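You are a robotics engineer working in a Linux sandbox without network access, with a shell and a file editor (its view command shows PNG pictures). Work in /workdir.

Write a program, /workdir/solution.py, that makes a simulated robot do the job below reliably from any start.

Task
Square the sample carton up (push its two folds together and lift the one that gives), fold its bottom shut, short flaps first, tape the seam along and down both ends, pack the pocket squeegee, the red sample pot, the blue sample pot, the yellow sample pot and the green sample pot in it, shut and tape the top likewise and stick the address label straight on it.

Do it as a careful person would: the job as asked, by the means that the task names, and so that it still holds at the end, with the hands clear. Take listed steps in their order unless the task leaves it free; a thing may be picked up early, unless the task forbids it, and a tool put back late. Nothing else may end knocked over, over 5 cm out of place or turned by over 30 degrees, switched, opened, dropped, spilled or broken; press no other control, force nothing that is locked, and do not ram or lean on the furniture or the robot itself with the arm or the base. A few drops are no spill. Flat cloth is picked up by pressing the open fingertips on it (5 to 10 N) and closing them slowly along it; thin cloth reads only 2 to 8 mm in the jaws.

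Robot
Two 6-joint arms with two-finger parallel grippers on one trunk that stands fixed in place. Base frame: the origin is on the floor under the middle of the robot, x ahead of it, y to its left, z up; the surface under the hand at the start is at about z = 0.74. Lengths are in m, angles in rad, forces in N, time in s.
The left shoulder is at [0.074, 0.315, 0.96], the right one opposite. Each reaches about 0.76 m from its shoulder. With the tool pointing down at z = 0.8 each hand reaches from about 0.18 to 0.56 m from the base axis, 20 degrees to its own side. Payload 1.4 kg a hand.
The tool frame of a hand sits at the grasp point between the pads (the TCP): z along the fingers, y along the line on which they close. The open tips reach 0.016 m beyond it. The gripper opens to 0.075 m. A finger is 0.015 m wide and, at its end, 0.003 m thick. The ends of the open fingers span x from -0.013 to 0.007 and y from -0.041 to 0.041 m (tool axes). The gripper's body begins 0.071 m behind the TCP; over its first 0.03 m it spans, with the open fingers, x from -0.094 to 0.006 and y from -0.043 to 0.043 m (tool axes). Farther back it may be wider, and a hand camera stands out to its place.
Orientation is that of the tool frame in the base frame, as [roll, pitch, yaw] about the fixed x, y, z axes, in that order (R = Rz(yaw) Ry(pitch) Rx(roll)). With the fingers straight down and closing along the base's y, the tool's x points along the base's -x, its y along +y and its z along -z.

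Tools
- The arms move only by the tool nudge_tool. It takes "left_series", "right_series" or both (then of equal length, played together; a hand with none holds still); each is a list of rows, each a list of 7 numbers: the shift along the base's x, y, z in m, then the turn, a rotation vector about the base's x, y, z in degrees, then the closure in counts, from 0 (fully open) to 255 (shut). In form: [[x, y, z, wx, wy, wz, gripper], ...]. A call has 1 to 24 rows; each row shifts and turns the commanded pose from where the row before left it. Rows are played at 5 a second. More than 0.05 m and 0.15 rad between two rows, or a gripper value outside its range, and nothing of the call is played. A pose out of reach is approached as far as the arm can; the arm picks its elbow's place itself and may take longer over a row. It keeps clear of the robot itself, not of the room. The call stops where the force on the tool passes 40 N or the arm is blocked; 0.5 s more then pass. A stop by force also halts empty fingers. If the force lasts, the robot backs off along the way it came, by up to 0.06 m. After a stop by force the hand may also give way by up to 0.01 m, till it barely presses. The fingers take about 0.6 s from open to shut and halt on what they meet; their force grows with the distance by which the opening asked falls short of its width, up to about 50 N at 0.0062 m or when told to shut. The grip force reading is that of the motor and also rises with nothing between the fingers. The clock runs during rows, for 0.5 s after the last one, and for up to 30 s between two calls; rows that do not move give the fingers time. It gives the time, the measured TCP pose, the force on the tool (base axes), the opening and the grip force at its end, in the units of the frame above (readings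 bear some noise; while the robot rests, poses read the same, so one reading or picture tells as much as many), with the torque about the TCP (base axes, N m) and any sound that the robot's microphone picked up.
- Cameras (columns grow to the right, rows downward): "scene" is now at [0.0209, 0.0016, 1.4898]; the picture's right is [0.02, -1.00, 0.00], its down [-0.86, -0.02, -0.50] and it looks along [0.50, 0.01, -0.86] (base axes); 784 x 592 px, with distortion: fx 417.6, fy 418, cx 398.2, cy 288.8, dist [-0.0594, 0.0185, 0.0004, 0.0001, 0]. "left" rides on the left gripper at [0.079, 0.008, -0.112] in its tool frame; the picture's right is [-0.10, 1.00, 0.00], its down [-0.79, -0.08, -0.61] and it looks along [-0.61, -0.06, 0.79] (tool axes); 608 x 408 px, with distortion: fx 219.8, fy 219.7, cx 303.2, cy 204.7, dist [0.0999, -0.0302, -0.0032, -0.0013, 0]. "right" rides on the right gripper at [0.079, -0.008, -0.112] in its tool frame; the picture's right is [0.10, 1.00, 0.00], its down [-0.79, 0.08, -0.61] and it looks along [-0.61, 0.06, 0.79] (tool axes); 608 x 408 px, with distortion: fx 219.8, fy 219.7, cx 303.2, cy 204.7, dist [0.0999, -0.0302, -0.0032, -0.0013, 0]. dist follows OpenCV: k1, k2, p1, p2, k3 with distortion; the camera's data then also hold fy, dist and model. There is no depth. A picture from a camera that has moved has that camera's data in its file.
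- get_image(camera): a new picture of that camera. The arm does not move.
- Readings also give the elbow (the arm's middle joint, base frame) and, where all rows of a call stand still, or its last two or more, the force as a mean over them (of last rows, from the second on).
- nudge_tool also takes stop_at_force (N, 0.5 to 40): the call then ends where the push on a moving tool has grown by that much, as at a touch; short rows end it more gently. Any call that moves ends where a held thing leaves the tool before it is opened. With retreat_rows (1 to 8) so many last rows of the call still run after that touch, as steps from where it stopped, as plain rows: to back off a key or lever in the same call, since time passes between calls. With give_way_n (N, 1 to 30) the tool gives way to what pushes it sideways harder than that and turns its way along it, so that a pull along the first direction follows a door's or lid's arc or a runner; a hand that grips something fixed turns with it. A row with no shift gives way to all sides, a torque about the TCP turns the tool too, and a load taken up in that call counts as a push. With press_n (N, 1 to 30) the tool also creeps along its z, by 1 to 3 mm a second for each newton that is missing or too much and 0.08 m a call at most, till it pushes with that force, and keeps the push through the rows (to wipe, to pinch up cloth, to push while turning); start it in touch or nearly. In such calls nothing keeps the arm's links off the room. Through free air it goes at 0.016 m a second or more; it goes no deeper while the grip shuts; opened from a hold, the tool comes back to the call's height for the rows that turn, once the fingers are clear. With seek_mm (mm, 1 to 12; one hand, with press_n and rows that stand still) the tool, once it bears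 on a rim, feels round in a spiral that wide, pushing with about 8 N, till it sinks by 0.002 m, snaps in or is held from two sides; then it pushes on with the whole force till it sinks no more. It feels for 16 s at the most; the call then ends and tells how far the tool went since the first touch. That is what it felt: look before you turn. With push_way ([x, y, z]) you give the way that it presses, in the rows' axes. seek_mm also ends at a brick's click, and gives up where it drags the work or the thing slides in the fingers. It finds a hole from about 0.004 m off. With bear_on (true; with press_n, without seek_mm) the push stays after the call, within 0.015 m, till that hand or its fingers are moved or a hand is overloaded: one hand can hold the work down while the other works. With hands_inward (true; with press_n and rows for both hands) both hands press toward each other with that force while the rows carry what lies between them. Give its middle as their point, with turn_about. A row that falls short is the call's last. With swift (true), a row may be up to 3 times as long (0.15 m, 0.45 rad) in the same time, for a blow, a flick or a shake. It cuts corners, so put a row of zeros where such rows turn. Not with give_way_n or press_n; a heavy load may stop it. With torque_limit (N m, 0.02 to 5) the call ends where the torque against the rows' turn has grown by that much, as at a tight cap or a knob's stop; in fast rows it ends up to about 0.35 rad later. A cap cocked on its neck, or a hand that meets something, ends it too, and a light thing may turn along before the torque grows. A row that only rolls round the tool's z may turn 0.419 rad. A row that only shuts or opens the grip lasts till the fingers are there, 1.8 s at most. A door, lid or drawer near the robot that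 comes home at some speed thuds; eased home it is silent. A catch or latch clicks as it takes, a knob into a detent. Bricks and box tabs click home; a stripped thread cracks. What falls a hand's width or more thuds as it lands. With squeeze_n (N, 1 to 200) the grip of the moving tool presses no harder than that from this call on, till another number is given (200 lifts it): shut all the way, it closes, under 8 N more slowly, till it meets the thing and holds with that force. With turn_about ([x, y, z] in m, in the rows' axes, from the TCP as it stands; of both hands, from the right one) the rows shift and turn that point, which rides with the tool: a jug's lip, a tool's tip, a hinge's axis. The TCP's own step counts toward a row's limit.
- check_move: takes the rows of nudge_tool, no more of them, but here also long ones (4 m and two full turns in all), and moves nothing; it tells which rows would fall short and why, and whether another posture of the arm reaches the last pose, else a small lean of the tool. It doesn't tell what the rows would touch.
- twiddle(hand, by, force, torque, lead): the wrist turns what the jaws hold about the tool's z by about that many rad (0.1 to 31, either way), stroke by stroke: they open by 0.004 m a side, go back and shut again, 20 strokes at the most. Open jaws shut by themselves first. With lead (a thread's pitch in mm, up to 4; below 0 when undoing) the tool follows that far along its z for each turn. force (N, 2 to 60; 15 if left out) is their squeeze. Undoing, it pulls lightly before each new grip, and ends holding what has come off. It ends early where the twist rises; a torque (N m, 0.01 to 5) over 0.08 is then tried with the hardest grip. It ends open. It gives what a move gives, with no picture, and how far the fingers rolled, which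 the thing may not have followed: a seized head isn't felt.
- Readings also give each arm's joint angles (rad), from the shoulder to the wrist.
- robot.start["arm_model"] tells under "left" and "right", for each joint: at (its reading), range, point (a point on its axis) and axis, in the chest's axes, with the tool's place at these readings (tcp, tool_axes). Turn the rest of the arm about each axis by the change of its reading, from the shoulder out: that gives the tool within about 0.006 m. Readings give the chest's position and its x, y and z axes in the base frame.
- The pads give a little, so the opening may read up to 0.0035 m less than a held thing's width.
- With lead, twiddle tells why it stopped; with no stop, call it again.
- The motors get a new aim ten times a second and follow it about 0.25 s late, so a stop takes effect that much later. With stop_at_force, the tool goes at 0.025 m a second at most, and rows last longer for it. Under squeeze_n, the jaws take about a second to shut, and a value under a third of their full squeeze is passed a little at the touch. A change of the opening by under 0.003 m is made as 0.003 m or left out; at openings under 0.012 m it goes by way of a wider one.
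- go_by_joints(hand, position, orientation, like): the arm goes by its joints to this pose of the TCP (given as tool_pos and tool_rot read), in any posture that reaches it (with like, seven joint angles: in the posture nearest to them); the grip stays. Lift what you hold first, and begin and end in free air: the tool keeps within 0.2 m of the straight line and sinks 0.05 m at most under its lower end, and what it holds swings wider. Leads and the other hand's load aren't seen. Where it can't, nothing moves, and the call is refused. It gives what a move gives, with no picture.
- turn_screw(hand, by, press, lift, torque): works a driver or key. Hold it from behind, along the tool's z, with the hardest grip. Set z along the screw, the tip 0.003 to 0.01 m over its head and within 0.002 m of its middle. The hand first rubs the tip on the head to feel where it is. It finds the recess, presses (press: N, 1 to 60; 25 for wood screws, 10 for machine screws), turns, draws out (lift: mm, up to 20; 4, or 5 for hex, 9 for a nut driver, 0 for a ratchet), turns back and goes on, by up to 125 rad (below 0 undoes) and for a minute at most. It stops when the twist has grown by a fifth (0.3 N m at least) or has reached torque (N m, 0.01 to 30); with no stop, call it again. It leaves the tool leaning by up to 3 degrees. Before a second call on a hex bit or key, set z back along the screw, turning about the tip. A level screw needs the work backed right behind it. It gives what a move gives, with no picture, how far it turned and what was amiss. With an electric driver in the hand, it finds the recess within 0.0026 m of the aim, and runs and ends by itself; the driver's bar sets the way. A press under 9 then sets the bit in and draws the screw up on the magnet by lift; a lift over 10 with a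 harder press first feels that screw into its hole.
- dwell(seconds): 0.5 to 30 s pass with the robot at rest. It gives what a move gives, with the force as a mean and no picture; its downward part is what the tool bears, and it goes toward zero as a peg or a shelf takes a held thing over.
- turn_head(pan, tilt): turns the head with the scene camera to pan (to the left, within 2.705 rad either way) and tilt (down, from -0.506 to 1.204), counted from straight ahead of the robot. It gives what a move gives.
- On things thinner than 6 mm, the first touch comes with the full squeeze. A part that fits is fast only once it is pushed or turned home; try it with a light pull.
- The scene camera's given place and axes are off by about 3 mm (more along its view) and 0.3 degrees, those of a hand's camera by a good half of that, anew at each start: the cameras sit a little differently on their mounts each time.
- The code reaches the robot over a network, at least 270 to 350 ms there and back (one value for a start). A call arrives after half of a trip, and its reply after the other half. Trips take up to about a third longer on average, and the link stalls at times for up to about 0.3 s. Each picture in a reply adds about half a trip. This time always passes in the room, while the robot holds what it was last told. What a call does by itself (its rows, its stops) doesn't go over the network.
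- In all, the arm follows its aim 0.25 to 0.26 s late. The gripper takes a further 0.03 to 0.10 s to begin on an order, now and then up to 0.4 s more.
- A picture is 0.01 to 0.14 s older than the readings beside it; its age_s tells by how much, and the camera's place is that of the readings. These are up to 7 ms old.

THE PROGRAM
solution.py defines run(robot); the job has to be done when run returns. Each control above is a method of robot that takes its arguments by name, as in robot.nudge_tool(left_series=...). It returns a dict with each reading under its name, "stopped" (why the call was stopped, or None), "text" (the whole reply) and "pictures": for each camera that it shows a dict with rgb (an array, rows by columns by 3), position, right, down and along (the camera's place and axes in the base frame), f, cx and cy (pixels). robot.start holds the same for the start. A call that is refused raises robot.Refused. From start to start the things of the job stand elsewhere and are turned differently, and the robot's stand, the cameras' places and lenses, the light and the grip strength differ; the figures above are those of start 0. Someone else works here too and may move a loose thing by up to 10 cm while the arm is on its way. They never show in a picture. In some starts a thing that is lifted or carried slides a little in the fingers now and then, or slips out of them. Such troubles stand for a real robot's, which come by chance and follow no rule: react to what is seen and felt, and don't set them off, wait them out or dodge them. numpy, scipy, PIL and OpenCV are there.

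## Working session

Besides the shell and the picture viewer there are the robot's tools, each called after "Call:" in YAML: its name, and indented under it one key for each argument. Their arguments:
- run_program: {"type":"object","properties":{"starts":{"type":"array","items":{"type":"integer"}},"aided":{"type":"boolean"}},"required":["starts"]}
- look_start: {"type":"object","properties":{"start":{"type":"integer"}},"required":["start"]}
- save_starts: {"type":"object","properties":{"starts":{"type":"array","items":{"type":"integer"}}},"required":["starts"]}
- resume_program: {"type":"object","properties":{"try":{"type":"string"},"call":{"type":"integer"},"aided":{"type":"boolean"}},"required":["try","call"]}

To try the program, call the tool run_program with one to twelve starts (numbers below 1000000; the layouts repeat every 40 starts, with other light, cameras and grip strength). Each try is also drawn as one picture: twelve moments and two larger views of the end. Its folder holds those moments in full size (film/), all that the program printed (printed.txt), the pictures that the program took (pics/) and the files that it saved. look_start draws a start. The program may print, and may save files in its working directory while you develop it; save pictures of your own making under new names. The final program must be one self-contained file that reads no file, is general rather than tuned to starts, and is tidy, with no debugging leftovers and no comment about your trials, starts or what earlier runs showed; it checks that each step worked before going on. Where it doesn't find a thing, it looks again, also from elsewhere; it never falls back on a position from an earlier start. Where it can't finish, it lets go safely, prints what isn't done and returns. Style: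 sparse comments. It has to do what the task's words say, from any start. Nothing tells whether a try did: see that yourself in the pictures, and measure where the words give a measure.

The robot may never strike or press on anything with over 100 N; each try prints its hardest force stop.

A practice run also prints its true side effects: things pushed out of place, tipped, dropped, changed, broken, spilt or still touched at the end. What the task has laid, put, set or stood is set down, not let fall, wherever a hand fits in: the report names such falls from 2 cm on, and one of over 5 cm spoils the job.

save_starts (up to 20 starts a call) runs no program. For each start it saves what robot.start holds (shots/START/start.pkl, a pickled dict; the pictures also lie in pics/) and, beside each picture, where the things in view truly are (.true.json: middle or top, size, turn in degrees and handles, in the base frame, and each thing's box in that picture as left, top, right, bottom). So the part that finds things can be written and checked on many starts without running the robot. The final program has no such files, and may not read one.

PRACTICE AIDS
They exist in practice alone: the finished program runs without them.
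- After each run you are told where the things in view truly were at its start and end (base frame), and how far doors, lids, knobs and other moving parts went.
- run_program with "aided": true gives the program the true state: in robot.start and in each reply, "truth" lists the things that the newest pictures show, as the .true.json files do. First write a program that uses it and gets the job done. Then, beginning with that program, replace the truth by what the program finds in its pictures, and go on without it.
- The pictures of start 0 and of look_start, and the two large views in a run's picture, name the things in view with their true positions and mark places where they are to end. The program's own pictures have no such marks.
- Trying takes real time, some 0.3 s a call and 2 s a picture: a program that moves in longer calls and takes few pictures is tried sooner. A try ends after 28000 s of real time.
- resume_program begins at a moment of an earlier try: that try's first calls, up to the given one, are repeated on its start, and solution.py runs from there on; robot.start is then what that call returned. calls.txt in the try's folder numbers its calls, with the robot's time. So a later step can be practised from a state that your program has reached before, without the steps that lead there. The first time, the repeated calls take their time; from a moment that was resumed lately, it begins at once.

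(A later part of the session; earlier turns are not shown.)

View /workdir/runs/058_start16/film.png

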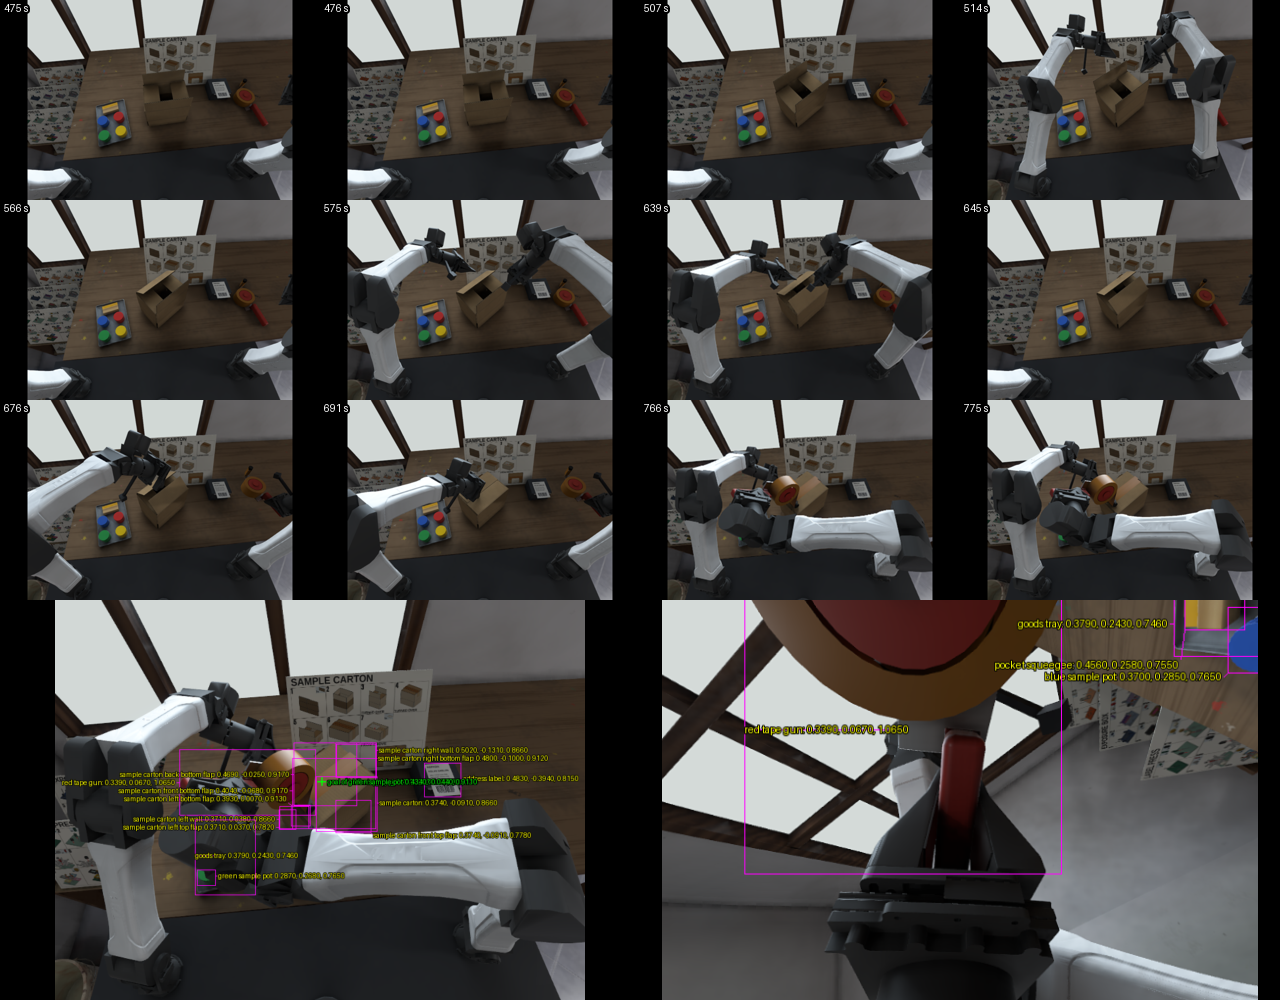

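```bash
cd /workdir/dev; wc -l *.py | tail -60; cat build.sh; cat job.py
```

```text
   234 arms.py
    14 both.py
    16 c1.py
    38 cam.py
   180 dbg.py
    33 dv.py
    22 f1.py
     5 f10.py
     6 f11.py
    11 f12.py
     7 f13.py
    11 f14.py
    15 f2.py
    28 f3.py
     8 f4.py
     8 f5.py
    12 f6.py
    11 f7.py
     5 f8.py
    10 f9.py
   306 find.py
   588 job.py
    12 k1.py
    16 k2.py
    22 k3.py
   103 kin.py
    11 lay.py
    23 mont.py
     9 ov.py
    32 p1.py
   277 pack.py
   177 poses.py
   185 room.py
   247 see.py
    10 zoom.py
  2692 total
#!/bin/bash
# build.sh [run step [stop]] : development build ; build.sh final
cd /workdir/dev; P="kin.py cam.py arms.py see.py find.py room.py poses.py job.py pack.py"
if [ "$1" = final ]; then cat $P > ../solution.py; else cat $P dbg.py > ../solution.py
[ -n "$2" ] && [ "$1" != - ] && { R=$(basename $(ls -d ../runs/$1* | head -1)); echo "RESUME = '$R', $2" >> ../solution.py; grep -h "^== $2 \|^== end" ../runs/$R/log.txt; }
[ -n "$3" ] && echo "STOP = $3" >> ../solution.py; [ -n "$4" ] && cat $4 >> ../solution.py; fi; python3 -m py_compile ../solution.py


SHAPES = {'tray': RIM, 'feeder': FEEDER, 'gun': GUN, 'squeegee': SQUEEGEE, **dict.fromkeys(POTS, POT)}
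TAPING = vec(0.43, -0.085, -54)
PANS, SEEN = (-0.1, 0.15, -0.35), 0.56


class Bench:
    """Finds the things and gets the hands and the carton to where a step needs them."""

    def __init__(self, robot):
        self.body = Body(robot)
        self.room = Room(self.body)
        self.things = self.room.things
        self.pan, self.gun_home, self.packed, self.backdrops = None, None, {}, {}

    @property
    def carton(self):
        return self.things['carton'][1]

    @property
    def roll(self):
        return self.things['carton'][0].roll

    def expect(self, spot=None, roll=None, walls=None, short=None, long=None):
        x = self.carton.copy()
        for part, value in ((np.s_[:3], spot), (3, walls), ([5, 7], short), ([4, 6], long)):
            if value is not None:
                x[part] = value
        self.things['carton'] = Carton(self.roll if roll is None else roll), x

    def rim(self, x):
        return axes_of(x, MIDDLE[self.roll] + 0.047)

    def top(self, x):
        return axes_of(x, MIDDLE[self.roll] + 0.053)

    def look(self, pan=PANS[0]):
        if self.pan != pan:
            self.body.call('turn_head', pan=pan, tilt=1.0)
            self.pan = pan
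        return self.body.look()

    def park(self, *hands):
        goals = {h: PARK[h] for h in hands or SIDE if np.linalg.norm(self.body.aim(h)[0] - PARK[h][0]) > 0.02}
        if goals:
            self.room.travel(**goals)

    def views(self, h):
        """Pictures of one side of the table, from the head and then from that side's hand."""
        self.park(h)
        for pan in (0.4, 0.1, 0.7):
            yield self.look(pan * SIDE[h])
        for turn in (0, -30, 30):
            R = rot(Z, turn * SIDE[h] + 15 * (h == 'left') - 15)
            self.room.travel(**{h: (vec(0.06, 0.3 * SIDE[h], 1.0) + 0.27 * R[:, 0], R @ rot(Y, -5) @ DOWN)})
            yield self.body.look(h)

    def spot(self, view, name):
        pots = [self.things[colour][1] for colour in POTS if colour in self.things]
        if name in POTS:
            return find_pot(view, name, self.on_carton)
        if name == 'squeegee':
            return find_squeegee(view, pots, self.on_carton)
        if name == 'tray':
            return find_tray(view, self.things['squeegee'][1], pots) if 'squeegee' in self.things else None
        return {'feeder': find_label, 'gun': find_gun}[name](view)

    def on_carton(self, point):
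        return bool((abs((point - self.carton[:2]) @ rot(Z, self.carton[2])[:2, :2]) < (HALF_L, HALF_W)).all())

    def search(self, h, *names):
        missing = list(names)
        for view in self.views(h):
            for name in list(missing):
                x = self.spot(view, name)
                if x is not None:
                    self.things[name] = SHAPES[name], x
                    missing.remove(name)
            if not missing:
                return
        raise Trouble('not found: ' + ', '.join(missing))

    def calibrate(self):
        """Learns how the arms and cameras truly stand. Gives a new picture, if the carton lay still meanwhile."""
        body = self.body
        swing(body, **PARK)
        views = [self.look(pan) for pan in (0.4, -0.55, -0.1)]
        view, (flat, share) = max(((view, find_flat(view)) for view in views[::-1]), key=lambda seen: min(seen[1][1], 0.8))
        if share < 0.5:
            raise Trouble('the flat carton was not found')
        survey, good = Survey(body, view, flat), dict.fromkeys(SIDE, 0)
        for other in views:
            if other is not view:
                survey.add(other)
        for h in SIDE:
            for pose in survey_poses(body, h, flat, 6, 0):
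                swing(body, **{h: pose})
                good[h] += survey.add(body.look(h))
            swing(body, **{h: PARK[h]})
        flat = survey.finish()
        self.things['carton'] = Carton(0), flat_carton(flat)
        view = self.look()
        return view if min(good.values()) > 2 and np.abs((find_flat(view)[0] - flat) * vec(1, 1, 0.15)).max() < 0.004 else None

    def take_stock(self):
        view = self.calibrate() or self.calibrate() or self.calibrate()
        if view is None:
            raise Trouble('the hands could not be checked against the carton')
        self.room.edge = find_table_edge(view)
        self.backdrops = {pan: backdrop(view if pan == PANS[0] else self.look(pan), self.carton) for pan in PANS}
        poster = next((ends for ends in map(find_poster, self.backdrops.values()) if ends is not None), None)
        if poster is not None:
            self.room.add_poster(poster)
        self.search('left', *POTS, 'squeegee', 'tray')
        self.search('right', 'feeder', 'gun')
        self.gun_home = self.things['gun'][1]

    def locate(self, pan=PANS[0], walls=0.0, short=0.0, long=0.0):
        """The carton in a new picture, with its angles free by so much, and how well it fits."""
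        view, (shape, x) = self.look(pan), self.things['carton']
        if x[3] < 3 and not walls:
            flat, share = find_flat(view)
            return flat_carton(flat), share + 0.06
        view.backdrop = self.backdrops[pan]
        others, angles = self.room.solids(['carton']), vec(walls, long, short, long, short)

        def likely(guess):
            rough = fit(view, shape, guess, (0.12, 0.12, 35, walls, 0, 0, 0, 0), others, 7200)[0]
            return fit(view, shape, rough, (0.012, 0.012, 5, *angles), others)
        states = [x]
        if walls:
            states += [np.r_[x[:3], angle, x[4:]] for angle in (10, 35, 60, 88) if abs(angle - x[3]) > 12]
        for flap in np.flatnonzero(angles[1:]) + 4:
            states += [np.where(np.arange(8) == flap, angle, y) for y in states for angle in (5, 50) if abs(angle - x[flap]) > 22]
        fits = [fit(view, shape, x, (0.025, 0.025, 10, *angles), others, 2400 if any(angles) else 1200)] + [likely(y) for y in states]
        x, share = max(fits, key=lambda seen: explained(view, shape, seen[0], others) * (1.05 if seen is fits[0] else 1))
        if walls and x[3] > 45:
            x = fit(view, MOUTH, x, (0, 0, 0, *angles), others, 200)[0]
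        return x, share

    def see_carton(self, **free):
        for pan in PANS:
            x, share = self.locate(pan, **free)
            if share > SEEN:
                self.things['carton'] = self.things['carton'][0], x
                return x
        raise Trouble('the carton is not as it should be')

    def in_place(self):
        x, share = self.locate()
        return share < SEEN or (np.linalg.norm(x[:2] - self.carton[:2]) < 0.012 and abs(x[2] - self.carton[2]) < 5)

    def ways_up(self, station, height, skip=()):
        return {h: way_up(self.room.judge(h, skip, self.body.opening(h), self.room.held[h]), pose, height) for h, pose in station.items()}

    def descend(self, ways):
        self.body.move(**{h: way[-2::-1] for h, way in ways.items()}, step=0.025)
        self.body.settle(*ways)

    def rise(self, height, *hands, skip=()):
        self.body.relax(*hands)
        self.body.move(**{h: way[1:] for h, way in self.ways_up({h: self.body.aim(h) for h in hands}, height, skip).items()}, step=0.03)

    def begin(self, station, height, need=None, usual=None):
        """Brings the hands down to their first station at the carton, which is first put where the step has room."""
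        for _ in range(4):
            if need:
                self.arrange(need, usual)
            ways = self.ways_up(station(self.carton), height)
            self.room.travel(**{h: way[-1] for h, way in ways.items()})
            if self.in_place():
                self.descend(ways)
                return self.carton
            self.park(*ways)
            self.see_carton()
        raise Trouble('the carton does not stay in its place')

    def finish(self, height, **free):
        self.rise(height, *SIDE)
        self.park()
        return self.see_carton(**free)

    def standing_room(self, roll, x):
        gap = Blocks(self.room.blocks(['carton'])).clearance(outline(roll, x))
        return min(gap - 0.008, 0.5 * (x[0] - self.room.edge - (0.095 if roll % 180 else 0.055)))

    def clamp_pitch(self, roll, *spots):
        """The room that both hands have on the carton at these spots, and their best pitch."""
        best = -1.0, 0
        for pitch in (45, 30, 58, 15):
            best = max(best, (self.room.spare([clamp(x, MIDDLE[roll], pitch, 0, 0.015) for x in spots]), pitch))
            if best[0] > 0.012:
                break
        return best

    def arrange(self, need, usual):
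        def worth(spot):
            x = np.r_[spot, self.carton[3:]]
            room = min(self.standing_room(self.roll, x), 0.012)
            if room > -0.01:
                room = min(room, need(x), self.clamp_pitch(self.roll, x)[0] if x[3] > 45 else 1.0)
            return room - 0.0007 * (((spot - usual) / vec(0.08, 0.08, 12)) ** 2).sum() - 0.1 * (room < -0.01)
        if worth(self.carton[:3]) > 0.009:
            return
        best = best_spot(worth, usual)
        for slack in (0.003, 0.006):
            if worth(self.carton[:3]) > worth(best) - slack:
                return
            (self.carry if self.carton[3] > 45 else self.slide)(best)

    def slide(self, spot):
        body = self.body
        body.jaws(left=0, right=0, rows=1)
        x = self.begin(lambda x: dragging(x, 0, 0.015), 0.08)[:3]
        body.move(**dragging(x, 3.5), step=0.008)
        count = int(max(np.linalg.norm(spot[:2] - x[:2]) / 0.02, abs(spot[2] - x[2]) / 8)) + 1
        way = [dragging(x + (spot - x) * min(1.0, k / count), 3.5) for k in range(1, count + 4)]
        body.follow(way, limit=5, yielding=SIDE, step=0.012)
        body.let_up(*SIDE)
        self.expect(spot)
        self.finish(0.07)

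    def take(self, pitch, need=None, usual=None):
        self.body.jaws(left=0, right=0, rows=1)
        height = MIDDLE[self.roll]
        x = self.begin(lambda x: clamp(x, height, pitch(x), 0, 0.02), 0.08, need, usual)
        self.body.through([clamp(x, height, pitch(x)), clamp(x, height, pitch(x), self.clamp_force())], step=0.008, rest=2)
        return x, pitch(x)

    def clamp_force(self):
        return 10 if self.packed else 6

    def put(self, spot, roll, pitch):
        height = MIDDLE[roll]
        self.body.through([clamp(spot, height - 0.002, pitch, self.clamp_force()), clamp(spot, height, pitch), clamp(spot, height, pitch, 0, 0.025)], step=0.008)
        self.expect(spot, roll)
        self.finish(0.08)

    def carry(self, spot):
        x, pitch = self.take(lambda x: self.clamp_pitch(self.roll, x, spot)[1])
        height, force = MIDDLE[self.roll] + 0.02, self.clamp_force()
        self.body.through([clamp(x, height, pitch, force)] + [clamp(y, height, pitch, force) for y in np.linspace(x[:3], spot, 5)[1:]], step=0.012, turn=0.05)
        self.put(spot, self.roll, pitch)

    def roll_over(self):
        """Turns the carton a quarter turn forward between both hands."""
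        roll, below, ahead = self.roll, MIDDLE[self.roll], FORWARD[self.roll]

        def station(x, spot, first, share, force=0.0):
            a = np.radians(88 * share)
            height = below * np.cos(a) + ahead * np.sin(a) + np.interp(share, (0, 0.7, 1), (0.02, 0.016, 0.006))
            return clamp(x[:3] + min(1.0, 2 * share) * (spot - x[:3]), height, first - 88 * share, force)

        def first_pitch(x):
            return max((66, 58, 73), key=lambda p: min(0.01, self.room.spare([clamp(x, below, p, 0, 0.015)])))

        def worth(spot):
            load = held_by(clamp(x, below, first)['left'], outline(roll, x))
            room = min(self.room.spare([station(x, spot, first, share) for share in (0.25, 0.5, 0.75)], loads=(load, NOTHING)),
                       self.room.spare([clamp(spot, ahead, first - 88, 0, 0.015)]), self.standing_room(roll + 90, np.r_[spot, x[3:]]),
                       self.clamp_pitch(roll + 90, spot)[0])
            return min(room, 0.012) - 0.0007 * (((spot - usual) / vec(0.05, 0.05, 8)) ** 2).sum()
        usual = vec(0.41, -0.06, -90)
        x, first = self.take(first_pitch, lambda x: self.room.spare([clamp(x, below, 66, 0, 0.015)]), usual)
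        spot = best_spot(worth, usual)
        self.body.through([station(x, spot, first, share, 6) for share in np.linspace(0, 1, 13)], step=0.02, turn=0.08)
        if roll == 90:
            self.expect(short=0, long=0)
        self.put(spot, roll + 90, first - 88)


def best_spot(worth, usual):
    best = vec(*usual)
    if worth(best) < 0.011:
        best = max((best + (x, y, turn) for x in (-0.09, -0.045, 0, 0.045) for y in (-0.08, -0.03, 0.02, 0.07) for turn in (-14, 0, 14)), key=worth)
    return climb(worth, best, (0.025, 0.025, 8), 90, 0.011)


def flat_carton(x):
    return vec(*x[:2] + 0.075 * _rz(x[2])[:2, 0], np.degrees(x[2]), 2, 0, 0, 0, 0)


class Folder(Bench):
    """Squares the carton, folds its flaps and tapes them."""

    def squaring_room(self, x):
        square = np.r_[tube(x, 0, 0, 0)[:2], x[2], 90, x[4:]]
        return min(self.room.spare([{'right': scooping(x, 0.275, 0, 0.03)}], (0, 0.03)), self.room.spare([{'right': squeezing(x, 0.37)}], (0, 0.075)),
                   self.room.spare([{'left': backstop(x, 48, 0, 0.01), 'right': shearing(x, a, 5, 0.01)} for a in (15, 115)]),
                   self.clamp_pitch(0, square)[0])

    def expect_walls(self, angle):
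        self.expect((*tube(self.carton, 0.075 * np.cos(np.radians(angle)), 0, 0)[:2], self.carton[2]), walls=angle)

    def open_tube(self):
        """Lifts the right fold and pushes it toward the left one until the walls part."""
        body = self.body

        def station(x):
            body.jaws(left=0, right=0.03, rows=1)
            return {'left': backstop(x, 30, 0.018, 0.008), 'right': scooping(x, 0.275, 0.018, 0.03)}
< truncated lines 346-352 >
...y.move(right=squeezing(x, length), step=0.006, rest=2) or np.linalg.norm(body.pose('right')[0] - body.pose('left')[0]) < 0.277:
                break
        _, u, _ = axes_of(x)
        body.move(right=[shifted(body.pose('right'), d) for d in (0.03 * u - 0.02 * Z, 0.085 * u - 0.03 * Z, 0.1 * u)], step=0.012)
        body.move(left=backstop(x, 30, 0.005, 0.008), step=0.01)
        self.expect(walls=14)
        self.finish(0.08, walls=12)

    def raise_walls(self):
        """Pushes the right fold up and over toward the left one."""
        body = self.body
        body.jaws(left=0, right=0, rows=1)
        x = self.begin(lambda x: {'left': backstop(x, 48, 0.018, 0.008), 'right': shearing(x, x[3], 0, 0.02)}, 0.08)
        body.move(left=[backstop(x, 48, 0.004, -0.002), backstop(x, 48, gap=-0.002)], right=shearing(x, x[3]), step=0.006)
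        first = max(x[3] + 3, 35)
        body.move(right=[shearing(x, a, np.interp(a, (10, 35), (6, 4))) for a in (x[3], *np.linspace(x[3] + 3, first, 6))], step=0.008)
        body.follow([{'right': shearing(x, a, 4)} for a in (*np.arange(first + 8, 110, 9), 114, 114)], limit=9, step=0.01)
        body.wait(30)
        body.relax('right')
        body.move(right=[shearing(x, a, 2 * (a > 95)) for a in range(107, 56, -7)] + [shearing(x, 58, 0, 0.02)], step=0.012)
        body.move(left=backstop(x, 48, 0.005, 0.012), step=0.01)
        self.expect_walls(62)
        self.finish(0.08, walls=16)

    def rock(self, angle, seconds):
        """Leads the upper wall over, so that the creases are bent to that angle for a while."""
        body, braced = self.body, self.carton[3] < 78

        def station(x):
            return {'right': on_tube(x, x[3], height=0.015), **({'left': backstop(x, 48, 0.018, 0.008)} if braced else {})}

        def lead(angles):
            body.follow([{'right': on_tube(x, a, np.interp(a, (90, 135), (12, 9)), 0.08 * (a - x[3]))} for a in angles], limit=6, yielding=['right'], step=0.01)
        body.jaws(left=0, right=0, rows=1)
        x = self.begin(station, 0.05)
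        if braced:
            body.move(left=[backstop(x, 48, 0.004, -0.002), backstop(x, 48, gap=-0.002)], step=0.006)
        body.move(right=[on_tube(x, x[3], force) for force in (0, 12)], step=0.008)
        if braced:
            lead(np.arange(x[3] + 5, 101, 6))
            body.move(left=[backstop(x, 48, 0.004, 0.02), backstop(x, 60, 0.06, 0.07)], step=0.015)
            self.park('left')
        first = 98 if braced else x[3]
        lead([*np.linspace(first, angle, int(abs(angle - first) / 7) + 2)[1:], angle])
        self.look()
        body.wait(seconds)
        body.relax('right')
        body.move(right=[on_tube(x, a, 8 * (1 - share), 0.08 * (angle - x[3]) * (1 - share)) for a, share in zip(np.linspace(angle, 91, 6), np.linspace(0, 1, 6))], step=0.01)
        self.expect_walls(88)
        return self.finish(0.06, walls=16)[3]

    def square_up(self):
        seconds, back = 20, 90
        for _ in range(10):
            angle = self.carton[3]
            if abs(angle - 90) < 1.6:
                return
            if angle < 5:
                self.expect(walls=2)
                self.open_tube()
            elif angle < 50:
                self.raise_walls()
            elif angle < 90:
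                self.rock(137, seconds)
                seconds, back = 30, 90
            else:
                back -= 1.2 * (angle - 90)
                self.rock(back, 0.5)
        raise Trouble('the carton does not stay square')

    def fold_short(self):
        body, deepest = self.body, {'left': 135, 'right': 118 if self.packed else 135}

        def station(x, share, first=-25, pushing=1.0):
            angles = {h: first + share * (deepest[h] - first) for h in SIDE}
            return {h: on_short_flap(h, self.rim(x), a, pushing * np.interp(a, (-5, 0, 30, 140), (0, 0.08, 0.2, 0.42))) for h, a in angles.items()}
        for _ in range(3):
            first = self.carton[[5, 7]].min() - 25
            body.jaws(left=0, right=0, rows=1)
            x = self.begin(lambda x: station(x, 0, first, 0), 0.06, lambda x: self.room.spare([station(x, share) for share in (0, 0.4, 1)]), (0.41, -0.06, -88))
            body.through([station(x, share, first) for share in np.linspace(0.07, 1, 14)], step=0.012)
            self.look()
            body.wait(30)
            body.through([station(x, share, 55, max(0.0, 1.6 * share - 0.6)) for share in np.linspace(1, 0, 8)], step=0.015)
            self.expect(short=85)
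            if self.finish(0.06, short=20)[[5, 7]].min() > 55:
                return self.expect(short=88)
        raise Trouble('the short flaps do not stay down')

    def taping_room(self, x):
        top, rim, wall, r = self.top(x), self.rim(x), HALF_L + 0.002 + ROLLER_RADIUS, ROLLER_RADIUS
        u = top[1]
        gun = held_by((GRIP_AT, GRIP), GUN_BEADS)
        early = [{'left': on_seam(top, 18), 'right': rolling(top, *w)} for w in ((wall + 0.015, -0.055, 5), (wall, 0.018, 8), (0.025, r, 15, -8 * Z))]
        late = [{'left': on_corner(top, 12), 'right': rolling(top, *w)} for w in ((-0.095, r, 39, -6 * Z), (-wall, -0.058, 47, 4 * u), (-wall - 0.02, -0.05, 32))]
        return min(self.room.spare(early, (0.036, 0.024), (NOTHING, gun)), self.room.spare(late, (0, 0.024), (NOTHING, gun)),
                   self.room.spare([{'left': on_far_flap(rim, -22), 'right': on_flap_root(rim, 16)}, {'left': on_far_flap(rim, 88, 0.6)},
                                    {'left': holding_far_flap(rim, 88, 1.05), 'right': on_near_flap(rim, -22)}]))

    def crease(self, h, first, station):
        """Leads one hand's long flap shut. A station is made from the angle, the moment and the other hand's counterpush."""
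        for angle in (-8, 0, 6, 13, 21, 29, 37, 46, 55, 64, 73, 81, 88):
            if angle > first - 12:
                moment = np.interp(angle, (-5, 0, 10, 35, 90), (0, 0.2, 0.4, 0.48, 0.46))
                self.body.move(**station(angle, moment, 14 * moment * np.cos(np.radians(angle))), step=0.012)
                self.body.correct(h, 5, False)

    def fold_far(self):
        """The right hand keeps the carton in place and its short flap down."""
        body = self.body
        x = self.begin(lambda x: {'left': on_far_flap(self.rim(x), x[6] - 22), 'right': on_flap_root(self.rim(x), height=0.02)}, 0.07, self.taping_room, TAPING)
        rim = self.rim(x)
        body.follow([{'right': on_flap_root(rim, down)} for down in (2, 9, 16)], limit=4, yielding=['right'], step=0.008)
        self.crease('left', x[6], lambda a, moment, push: {'left': on_far_flap(rim, a, moment), 'right': on_flap_root(rim, 16, push)})
        self.look()
        body.wait(8)
        body.relax('left')
        body.move(left=[on_far_flap(rim, a, max(0, a - 55) / 90) for a in (88, 78, 68, 58, 48, 30)], step=0.012)
        body.let_up('right')
        self.expect(long=(x[4], 48))

    def fold_near(self):
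        """The left hand keeps the carton in place and the far flap down."""
        body = self.body
        x = self.begin(lambda x: {'left': holding_far_flap(self.rim(x), x[6] - 16), 'right': on_near_flap(self.rim(x), x[4] - 22)}, 0.05, self.taping_room, TAPING)
        rim = self.rim(x)
        body.follow([{'left': holding_far_flap(rim, x[6] + share * (88 - x[6]), 0.52 * share)} for share in (0, 0.25, 0.5, 0.75, 1)], limit=4, step=0.012)
        body.follow([{'left': holding_far_flap(rim, 88, moment)} for moment in (0.8, 1.05)], limit=4, yielding=['left'], step=0.012)
        self.crease('right', x[4], lambda a, moment, push: {'left': holding_far_flap(rim, 88, 1.05, push), 'right': on_near_flap(rim, a, moment)})
        self.look()
        body.wait(30)
        body.relax(*SIDE)
        body.through([{'left': holding_far_flap(rim, a, max(0, a - 55) / 90), 'right': on_near_flap(rim, a, max(0, a - 55) / 90)} for a in (88, 78, 68, 58, 48, 36)], step=0.012)
        self.expect(long=52)

    def fold_long(self):
        for _ in range(5):
            self.body.jaws(left=0, right=0, rows=1)
            (self.fold_far if self.carton[6] < 32 else self.fold_near)()
            if self.finish(0.06, long=16)[[4, 6]].min() > 40:
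                return
        raise Trouble('the long flaps do not stay down')

    def hover(self, h, name, grasp, opening):
        """Lowers an open hand round a thing after a close look at it."""
        for _ in range(4):
            shape, x = self.things[name]
            pose = grasp(x)
            self.body.jaws(**{h: opening}, rows=1)
            ways = self.ways_up({h: pose}, 0.085, [name])
            self.room.travel(**{h: ways[h][-1]})
            view = self.body.look(h)
            seen, share = fit(view, shape, x, (0.014, 0.014, 0 if name in POTS else 6), self.room.solids([name]))
            if share > 0.55:
                self.things[name] = shape, seen
                turn, o = rot(Z, seen[2] - x[2]), standing_at(x)[0]
                way = [(standing_at(seen)[0] + turn @ (p - o), turn @ R) for p, R in ways[h]]
                self.descend({h: way[1:]})
                self.descend({h: way[:2]})
                return way[0]
            self.search(h, name)
        raise Trouble(f'the {name} is not where it was seen')

    def lift_gun(self, grasp):
        body = self.body
        for _ in range(3):
            pose = self.hover('right', 'gun', grasp, 0.06)
            body.jaws(right=0, rows=5)
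            if 0.017 < body.width('right') < 0.03:
                x = self.things.pop('gun')[1]
                o, G = standing_at(x)
                self.room.held['right'] = held_by(pose, carried(GUN_BEADS, o + GUN_HEIGHT * Z, G))
                body.load['right'] = 3.7, (o + G @ vec(0.015, 0, GUN_HEIGHT) - pose[0]) @ pose[1]
                return x
            body.jaws(right=0.06)
            self.rise(0.09, 'right')
            self.search('right', 'gun')
        raise Trouble('the tape gun could not be gripped')

    def lay_gun(self, x, pose):
        body = self.body
        body.move(right=shifted(pose, 0.012 * Z), step=0.02)
        body.settle('right')
        body.move(right=pose, step=0.008)
        body.load['right'], self.room.held['right'], self.things['gun'] = (0.0, np.zeros(3)), NOTHING, (GUN, x)
        body.move(right=pose)
        body.jaws(right=0.06)
        self.rise(0.09, 'right', skip=['gun'])

    @staticmethod
    def turned_gun(x, yaw):
        return vec(*x[:2] + ((rot(Z, x[2]) - rot(Z, yaw)) @ HUB)[:2], yaw)

    def wrist_turn(self, x):
        """How far the gun must be turned for the hand to take it with the camera toward its nose."""
        return next((turn for turn in range(0, 60, 2) if self.body.margin('right', on_handle(self.turned_gun(x, x[2] + turn))) > 0.09), 0)

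    def turn_gun(self, yaw):
        grip = rot(Y, -5) @ DOWN
        x = self.lift_gun(lambda x: on_handle(x, grip=grip))
        way = [self.turned_gun(x, a) for a in np.linspace(x[2], yaw, 5)]
        self.body.move(right=[shifted(on_handle(y, grip=grip), 0.015 * Z) for y in way], step=0.015, turn=0.06)
        self.lay_gun(way[-1], on_handle(way[-1], grip=grip))

    def take_gun(self):
        x = self.things['gun'][1]
        if self.wrist_turn(x) > 8:
            self.turn_gun(x[2] + self.wrist_turn(x))
        self.lift_gun(lambda x: on_handle(x, self.wrist_turn(x)))
        self.room.held['right'] = held_by((GRIP_AT, GRIP), GUN_BEADS)
        self.rise(0.12, 'right')

    def return_gun(self):
        x = self.turned_gun(self.gun_home, self.gun_home[2] + self.wrist_turn(self.gun_home))
        ways = self.ways_up({'right': shifted(on_handle(x), 0.012 * Z)}, 0.11)
        self.room.travel(right=ways['right'][-1])
        self.body.move(right=ways['right'][:0:-1], step=0.025)
        self.lay_gun(x, on_handle(x))

    def lay_tape(self, top):
        body, u, r = self.body, top[1], ROLLER_RADIUS
        wall = HALF_L + 0.002 + r

        def fly(*way):
            body.relax('right')
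            body.move(right=[rolling(top, *w) for w in way], step=0.01, turn=0.05)
            body.settle('right')

        def roll(*way):
            body.heard = ''
            body.follow([{'right': rolling(top, *w)} for w in way], limit=6, yielding=['right'], step=0.008, turn=0.05)
            return 'rip' in body.heard

        def along(*places):
            return [(s, r, np.interp(s, (-0.1, -0.02, 0.025, 0.1), (40, 20, 15, 12)), -np.interp(s, (-0.1, -0.06), (6, 8)) * Z) for s in places]
        self.room.travel(right=rolling(top, wall + 0.02, 0.05, 5))
        for force in (6, 8, 10):
            fly((wall + 0.012, -0.056, 5))
            if roll((wall, -0.056, 5, -2 * u), *[(wall, z, 5, -force * u) for z in (-0.056, -0.045, -0.033, -0.021, -0.011)]):
                break
            fly((wall + 0.012, -0.011, 5))
        fly((wall + 0.003, -0.007, 5), (wall + 0.002, 0.018, 8), (HALF_L - 0.01, 0.018, 12))
        roll((HALF_L - 0.011, r, 12, -3 * Z), *along(0.095, 0.078, 0.06, 0.042, 0.025))
        body.let_up('left')
        body.move(left=on_seam(top, 0, 0.025), step=0.015)
        body.jaws(left=0, rows=1)
        body.move(left=[on_corner(top, 0, 0.03), on_corner(top, 0, 0.012)], step=0.02)
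        body.settle('left')
        body.follow([{'left': on_corner(top, force)} for force in (3, 8, 12, 12)], yielding=['left'], step=0.012)
        roll(*along(0.02, 0, -0.02, -0.04, -0.06, -0.08, -0.095))
        fly((-0.098, r + 0.002, 41), (-0.105, r + 0.008, 42), (-wall - 0.008, r + 0.002, 45))
        fly((-wall - 0.006, -0.012, 47))
        roll((-wall, -0.012, 47, 2 * u), *[(-wall, z, 47, 4 * u) for z in (-0.012, -0.024, -0.036, -0.048, -0.058)])
        roll(*[(-wall, -0.058, lean, 4 * u) for lean in (42, 37, 32)])
        body.relax('right')
        body.move(right=[rolling(top, *w) for w in ((-wall - 0.002, -0.058, 32), (-wall - 0.02, -0.05, 30), (-wall - 0.02, 0, 22), (-wall - 0.015, 0.06, 15))], step=0.008, turn=0.05)
        body.move(right=rolling(top, 0.15, 0.07, 10))

    def tape(self):
        body = self.body
        for _ in range(2):
            self.arrange(self.taping_room, TAPING)
            self.take_gun()
            self.see_carton()
            body.jaws(left=0.07, rows=1)
            top = self.top(self.begin(lambda x: {'left': on_seam(self.top(x), 0, 0.055)}, 0.04))
            body.follow([{'left': on_seam(top, force, z)} for force, z in ((2, 0.032), (5, 0.022), (9, 0.012), (14, 0.002))], step=0.012)
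            body.jaws(left=0.036)
            body.follow([{'left': on_seam(top, 18)}] * 2, yielding=['left'], step=0.012)
            self.expect(long=90)
            self.lay_tape(self.top(self.see_carton()))
            body.let_up('left')
            self.rise(0.07, 'left')
            self.return_gun()
            self.expect(long=80)
            self.park()
            if self.see_carton(long=25)[[4, 6]].min() > 80:
                self.expect(short=90, long=90)
                return
        raise Trouble('the tape does not hold the flaps')
```

```bash
cd /workdir/dev; cat kin.py arms.py
```

```text
import numpy as np
import cv2
from scipy.ndimage import map_coordinates
from scipy.optimize import least_squares
from scipy.spatial.distance import cdist
from scipy.spatial.transform import Rotation

PI = np.pi
X, Y, Z = np.eye(3)
SIDE = {'left': 1.0, 'right': -1.0}
OTHER = {'left': 'right', 'right': 'left'}
DOWN = np.diag([-1.0, 1.0, -1.0])
Q_MIN = np.array([-2.583, -1.536, 0.035, -1.536, 0.035, -2.059])
Q_MAX = np.array([3.019, 2.059, 3.054, 1.536, 3.107, 2.059])
WRIST_TO_TCP = np.array([0.044, 0.0, 0.1663])
SHOULDER_Z = 0.96


def vec(*a):
    return np.array(a, float)


def unit(v):
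    v = np.asarray(v, float)
    return v / (np.linalg.norm(v) + 1e-12)


def cross(a, b):
    return vec(a[1] * b[2] - a[2] * b[1], a[2] * b[0] - a[0] * b[2], a[0] * b[1] - a[1] * b[0])


def expm(w):
    return cv2.Rodrigues(np.array(w, float))[0]


def rot(axis, deg):
    return expm(unit(axis) * np.radians(deg))


def logm(R):
    return Rotation.from_matrix(R).as_rotvec()


def frame(z, x):
    """Tool axes with the fingers along z and the camera's side towards x."""
    z = unit(z)
    x = unit(np.asarray(x, float) - z * np.dot(x, z))
    return np.column_stack([x, cross(z, x), z])


def _rx(a):
    c, s = np.cos(a), np.sin(a)
    return np.array([[1, 0, 0], [0, c, -s], [0, s, c]])


def _ry(a):
    c, s = np.cos(a), np.sin(a)
    return np.array([[c, 0, s], [0, 1, 0], [-s, 0, c]])


def _rz(a):
    c, s = np.cos(a), np.sin(a)
    return np.array([[c, -s, 0], [s, c, 0], [0, 0, 1]])


def chain(hand, q):
    """TCP, tool axes, and a point and the axis of every joint."""
    s = SIDE[hand]
    p1 = vec(0.06, 0.3 * s, SHOULDER_Z)
    R1 = _rz(-s * q[0])
    p2 = p1 + R1 @ vec(0.02, 0, 0)
    R2 = R1 @ _ry(q[1])
    p3 = p2 + R2 @ vec(0, 0, 0.264)
    R3 = R2 @ _ry(q[2] - PI / 2)
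    p4 = p3 + R3 @ vec(0.245, 0, 0.06)
    R4 = R3 @ _ry(q[3] - PI / 2)
    p5 = p4 + R4 @ vec(0, 0, -0.074)
    R5 = R4 @ _rx(s * (q[4] - PI / 2))
    R = R5 @ _rz(s * q[5]) @ DOWN
    points = np.array([p1, p2, p3, p4, p5, p5])
    axes = np.array([-s * Z, R1[:, 1], R1[:, 1], R1[:, 1], s * R4[:, 0], s * R5[:, 2]])
    return p5 + R @ WRIST_TO_TCP, R, points, axes


def ik(hand, p, R):
    """Joint angles for a pose, and a measure of the reach that is left (below 0: too far)."""
    s = SIDE[hand]
    w = p - R @ WRIST_TO_TCP - vec(0.06, 0.3 * s, SHOULDER_Z)
    a1 = np.arctan2(w[1], w[0])
    M = _rz(-a1) @ R @ DOWN
    a5 = -np.arcsin(np.clip(M[1, 2], -1, 1))
    pitch = np.arctan2(M[0, 2], M[2, 2])
    a6 = np.arctan2(M[1, 0], M[1, 1])
    r = np.hypot(w[0], w[1]) - 0.02 + 0.074 * np.sin(pitch)
    h = w[2] + 0.074 * np.cos(pitch)
    upper, fore, bend = 0.264, np.hypot(0.245, 0.06), np.arctan2(0.245, 0.06)
    d = np.hypot(r, h)
    c = np.clip((d * d - upper ** 2 - fore ** 2) / (2 * upper * fore), -1, 1)
    e = np.arccos(c)
    q2 = np.arctan2(r, h) - np.arctan2(fore * np.sin(e), upper + fore * c)
    q3 = e - bend + PI / 2
    q = vec(-s * a1, q2, q3, pitch - q2 - q3 + PI, s * a5 + PI / 2, s * a6)
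    return q, (upper + fore - d) * 10 + 0.1


class Trouble(Exception):
    """A step that could not be done."""


def pressing(pose, force=(0, 0, 0), point=None):
    """A pose together with the force that the hand is to exert there at a point."""
    p, R = pose[:2]
    force = np.asarray(force, float)
    return p, R, np.r_[force, cross((p if point is None else point) - p, force)]


def blend(a, b, t):
    return a[0] + t * (b[0] - a[0]), expm(t * logm(b[1] @ a[1].T)) @ a[1], a[2] + t * (b[2] - a[2])


def shifted(pose, d):
    return (pose[0] + d, *pose[1:])


class Calibration:
    """How an arm truly stands: joint zeros, shift and turn of its foot, shift and turn of its camera."""
    SIGMA = np.r_[np.radians([0.6, 0.6, 1.0, 4.0, 3.0, 1.0]), [0.012] * 3, np.radians([0.4, 0.7, 0.3]),
                  [0.0017] * 3, np.radians([0.2] * 3)]

    def __init__(self, hand, x=None):
        self.hand = hand
        self.x = np.zeros(18) if x is None else x
        self.foot = vec(0.06, 0.3 * SIDE[hand], 0.92)
        self.tilt = expm(self.x[9:12])

    def true(self, p, R):
        p, R = chain(self.hand, ik(self.hand, p, R)[0] + self.x[:6])[:2]
        return self.foot + self.tilt @ (p - self.foot) + self.x[6:9], self.tilt @ R

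    def joints(self, p, R):
        q, margin = ik(self.hand, self.foot + self.tilt.T @ (p - self.x[6:9] - self.foot), self.tilt.T @ R)
        q = q - self.x[:6]
        return q, min(np.min(q - Q_MIN), np.min(Q_MAX - q), q[2] - 0.32, margin)

    def read(self, p, R):
        return chain(self.hand, self.joints(p, R)[0])[:2]

    def camera(self, reading, place, axes):
        p, R = self.true(*reading)
        to_true = R @ reading[1].T
        return p + to_true @ (place - reading[0]) + R @ self.x[12:15], R @ expm(self.x[15:18]) @ R.T @ to_true @ axes


class Body:
    """The two arms and the cameras, in true coordinates. Forces are made by bending the soft joints."""
    STIFFNESS = vec(80, 80, 70, 10, 11, 10)

    def __init__(self, robot):
        self.robot = robot
        self.last = robot.start
        self.cal = {h: Calibration(h) for h in SIDE}
        self.grip = {h: 0.0 for h in SIDE}
        self.load = {h: (0.0, np.zeros(3)) for h in SIDE}
        self.head, self.heard = np.zeros(6), ''
        self.sent, self.goal, self.trim = {}, {}, {}
        for h in SIDE:
            self.rebase(h)

    def rebase(self, h):
        self.sent[h], self.goal[h], self.trim[h] = self.reading(h), pressing(self.pose(h)), np.zeros(6)

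    def anchor(self, h):
        """Makes the robot's commanded pose known again; for a hand in free air."""
        p, R = self.reading(h)
        self.call('go_by_joints', hand=h, position=list(p), orientation=list(Rotation.from_matrix(R).as_euler('xyz')),
                  like=self.last[h + '_joint angles'])
        self.rebase(h)
        self.sent[h] = p, R

    def call(self, name, **args):
        reply = getattr(self.robot, name)(**args)
        if 'left_tool_pos' in reply:
            self.last = reply
        self.heard += ' '.join(line for line in reply['text'].split('\n') if 'heard' in line)
        return reply

    def reading(self, h):
        return np.array(self.last[h + '_tool_pos']), Rotation.from_euler('xyz', self.last[h + '_tool_rot']).as_matrix()

    def pose(self, h):
        return self.cal[h].true(*self.reading(h))

    def aim(self, h):
        return self.goal[h][:2]

    def width(self, h):
        return self.last[h + '_gripper_width']

    def opening(self, h):
        return max(self.width(h) * (self.grip[h] == 255), 0.075 * (1 - self.grip[h] / 255))

    def margin(self, h, pose):
        """How far, in rad, the joints stay from their limits, also when they are bent for a push."""
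        q, margin = self.cal[h].joints(*pose[:2])
        if len(pose) > 2 and pose[2].any():
            q = q + self.bend(h, q, pose[2])
            margin = min(margin, np.min(q - Q_MIN) + 0.04, np.min(Q_MAX - q) + 0.04)
        return margin

    def look(self, camera='scene'):
        view = View(self.call('get_image', camera=camera)['pictures'][camera])
        view.name = camera
        view.given = view.p, view.R
        view.hands = {h: (*self.pose(h), self.width(h)) for h in SIDE}
        if camera == 'scene':
            view.p, view.R = view.p + view.R @ self.head[:3], view.R @ expm(self.head[3:])
        else:
            view.reading = self.reading(camera)
            view.p, view.R = self.cal[camera].camera(view.reading, *view.given)
        return view

    def bend(self, h, q, push):
        p, R, points, axes = chain(h, q)
        weight, centre = self.load[h]
        force, moment = push[:3] + weight * Z, push[3:] + cross(R @ centre, weight * Z)
        return (axes * (np.cross(p - points, force) + moment)).sum(1) / self.STIFFNESS

    def command(self, h, pose):
        """The pose to ask for, so that the arm gets to this one under its load and its push."""
        q = self.cal[h].joints(*pose[:2])[0]
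        q = q + self.bend(h, q, pose[2]) + self.trim[h]
        return chain(h, np.clip(q, Q_MIN + vec(0.06, 0.06, 0.27, 0.06, 0.06, 0.06), Q_MAX - 0.06))[:2]

    def move(self, left=None, right=None, step=0.04, turn=0.12, rest=0, **options):
        """Takes each hand through its poses; lists of equal length are played in step."""
        ways = {h: w if isinstance(w, list) else [w] for h, w in (('left', left), ('right', right)) if w is not None}
        legs = max(len(w) for w in ways.values())
        ways = {h: [self.goal[h]] + [s if len(s) > 2 else pressing(s) for s in w + [w[-1]] * (legs - len(w))]
                for h, w in ways.items()}
        stations = {h: [] for h in ways}
        for i in range(legs):
            n = 1
            for h, w in ways.items():
                (p0, R0), (p1, R1) = (stations[h] or [self.sent[h]])[-1], self.command(h, w[i + 1])
                n = max(n, int(np.ceil(max(np.linalg.norm(p1 - p0) / step, np.linalg.norm(logm(R1 @ R0.T)) / turn) - 0.01)))
            for h, w in ways.items():
                stations[h] += [self.command(h, blend(w[i], w[i + 1], (k + 1) / n)) for k in range(n)]
        for h, w in ways.items():
            stations[h] += [stations[h][-1]] * rest
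            self.goal[h] = w[-1]
        return self.play(stations, **options)

    def through(self, stations, **options):
        return self.move(**{h: [s[h] for s in stations] for h in stations[0]}, **options)

    def wait(self, seconds):
        count = int(np.ceil(seconds / 30))
        for _ in range(count):
            self.call('dwell', seconds=max(0.5, seconds / count))

    def play(self, stations, **options):
        total = len(next(iter(stations.values())))
        size = int(np.ceil(total / np.ceil(total / 24)))
        for first in range(0, total, size):
            series = {}
            for h, way in stations.items():
                rows, (p, R) = [], self.sent[h]
                for p1, R1 in way[first:first + size]:
                    d, w = p1 - p, logm(R1 @ R.T)
                    cut = min(1.0, 0.049 / (np.linalg.norm(d) + 1e-9), 0.148 / (np.linalg.norm(w) + 1e-9))
                    rows.append([round(float(v), 6) for v in (*(d * cut), *np.degrees(w * cut), self.grip[h])])
                    p, R = p + d * cut, expm(w * cut) @ R
                series[h + '_series'] = rows
                self.sent[h] = p, R
            reply = self.call('nudge_tool', **series, **options)
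            if reply['stopped'] or 'hand out of reach' in reply['text']:
                for h in stations:
                    self.rebase(h)
                return False
        return True

    def settle(self, *hands, tries=2, within=0.0015):
        """Trims the command until the readings meet the goal; for hands that touch nothing."""
        for _ in range(tries):
            off = {}
            for h in hands:
                (p, R), (p1, R1) = self.aim(h), self.pose(h)
                if np.linalg.norm(p - p1) > within or np.linalg.norm(logm(R @ R1.T)) > 10 * within:
                    error = self.cal[h].joints(p, R)[0] - self.cal[h].joints(p1, R1)[0]
                    self.trim[h] = self.trim[h] + np.clip(error, -0.5 / self.STIFFNESS - 0.01, 0.5 / self.STIFFNESS + 0.01)
                    off[h] = self.goal[h]
            if not off:
                return
            self.move(**off)

    def correct(self, h, limit, yielding):
        """Bends the joints further by what they lag; a yielding hand may lag along its push."""
        (p, R, push), now = self.goal[h], self.pose(h)
        if yielding and np.linalg.norm(push[:3]) > 0.1:
            n = unit(push[:3])
            lever = np.cross(push[:3], push[3:]) / (push[:3] @ push[:3])
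            p = p + n * (n @ (now[0] + now[1] @ R.T @ lever - p - lever))
        q = self.cal[h].joints(p, R)[0]
        trim = self.trim[h] + 0.8 * (q - self.cal[h].joints(*now)[0])
        self.trim[h] = trim * min(1.0, limit / (np.linalg.norm(self.extra(h, trim)) + 1e-9))

    def extra(self, h, trim=None):
        """The force at the TCP that a trim of the joints amounts to."""
        p, _, points, axes = chain(h, self.cal[h].joints(*self.aim(h))[0])
        weight = 1 / np.sqrt(self.STIFFNESS)
        torque = self.STIFFNESS * (self.trim[h] if trim is None else trim)
        return np.linalg.lstsq(np.cross(axes, p - points) * weight[:, None], torque * weight, rcond=None)[0]

    def follow(self, poses, limit=15, yielding=(), **options):
        """Goes through poses (by hand) one at a time and makes up for the lag after each."""
        for pose in poses:
            if not self.move(**pose, **options):
                return False
            for h in pose:
                self.correct(h, limit, h in yielding)
        return True

    def relax(self, *hands):
        for h in hands:
            self.trim[h] = np.zeros(6)

    def let_up(self, *hands):
        """Takes the push off the hands where they stand."""
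        self.relax(*hands)
        self.move(**{h: self.pose(h) for h in hands}, step=0.012)

    def jaws(self, rows=4, left=None, right=None, **options):
        """Sets the openings, in m."""
        hands = {h: w for h, w in (('left', left), ('right', right)) if w is not None}
        for h, w in hands.items():
            self.grip[h] = float(np.clip(round(255 * (1 - w / 0.075)), 0, 255))
        return self.play({h: [self.sent[h]] * rows for h in hands}, **options)
```

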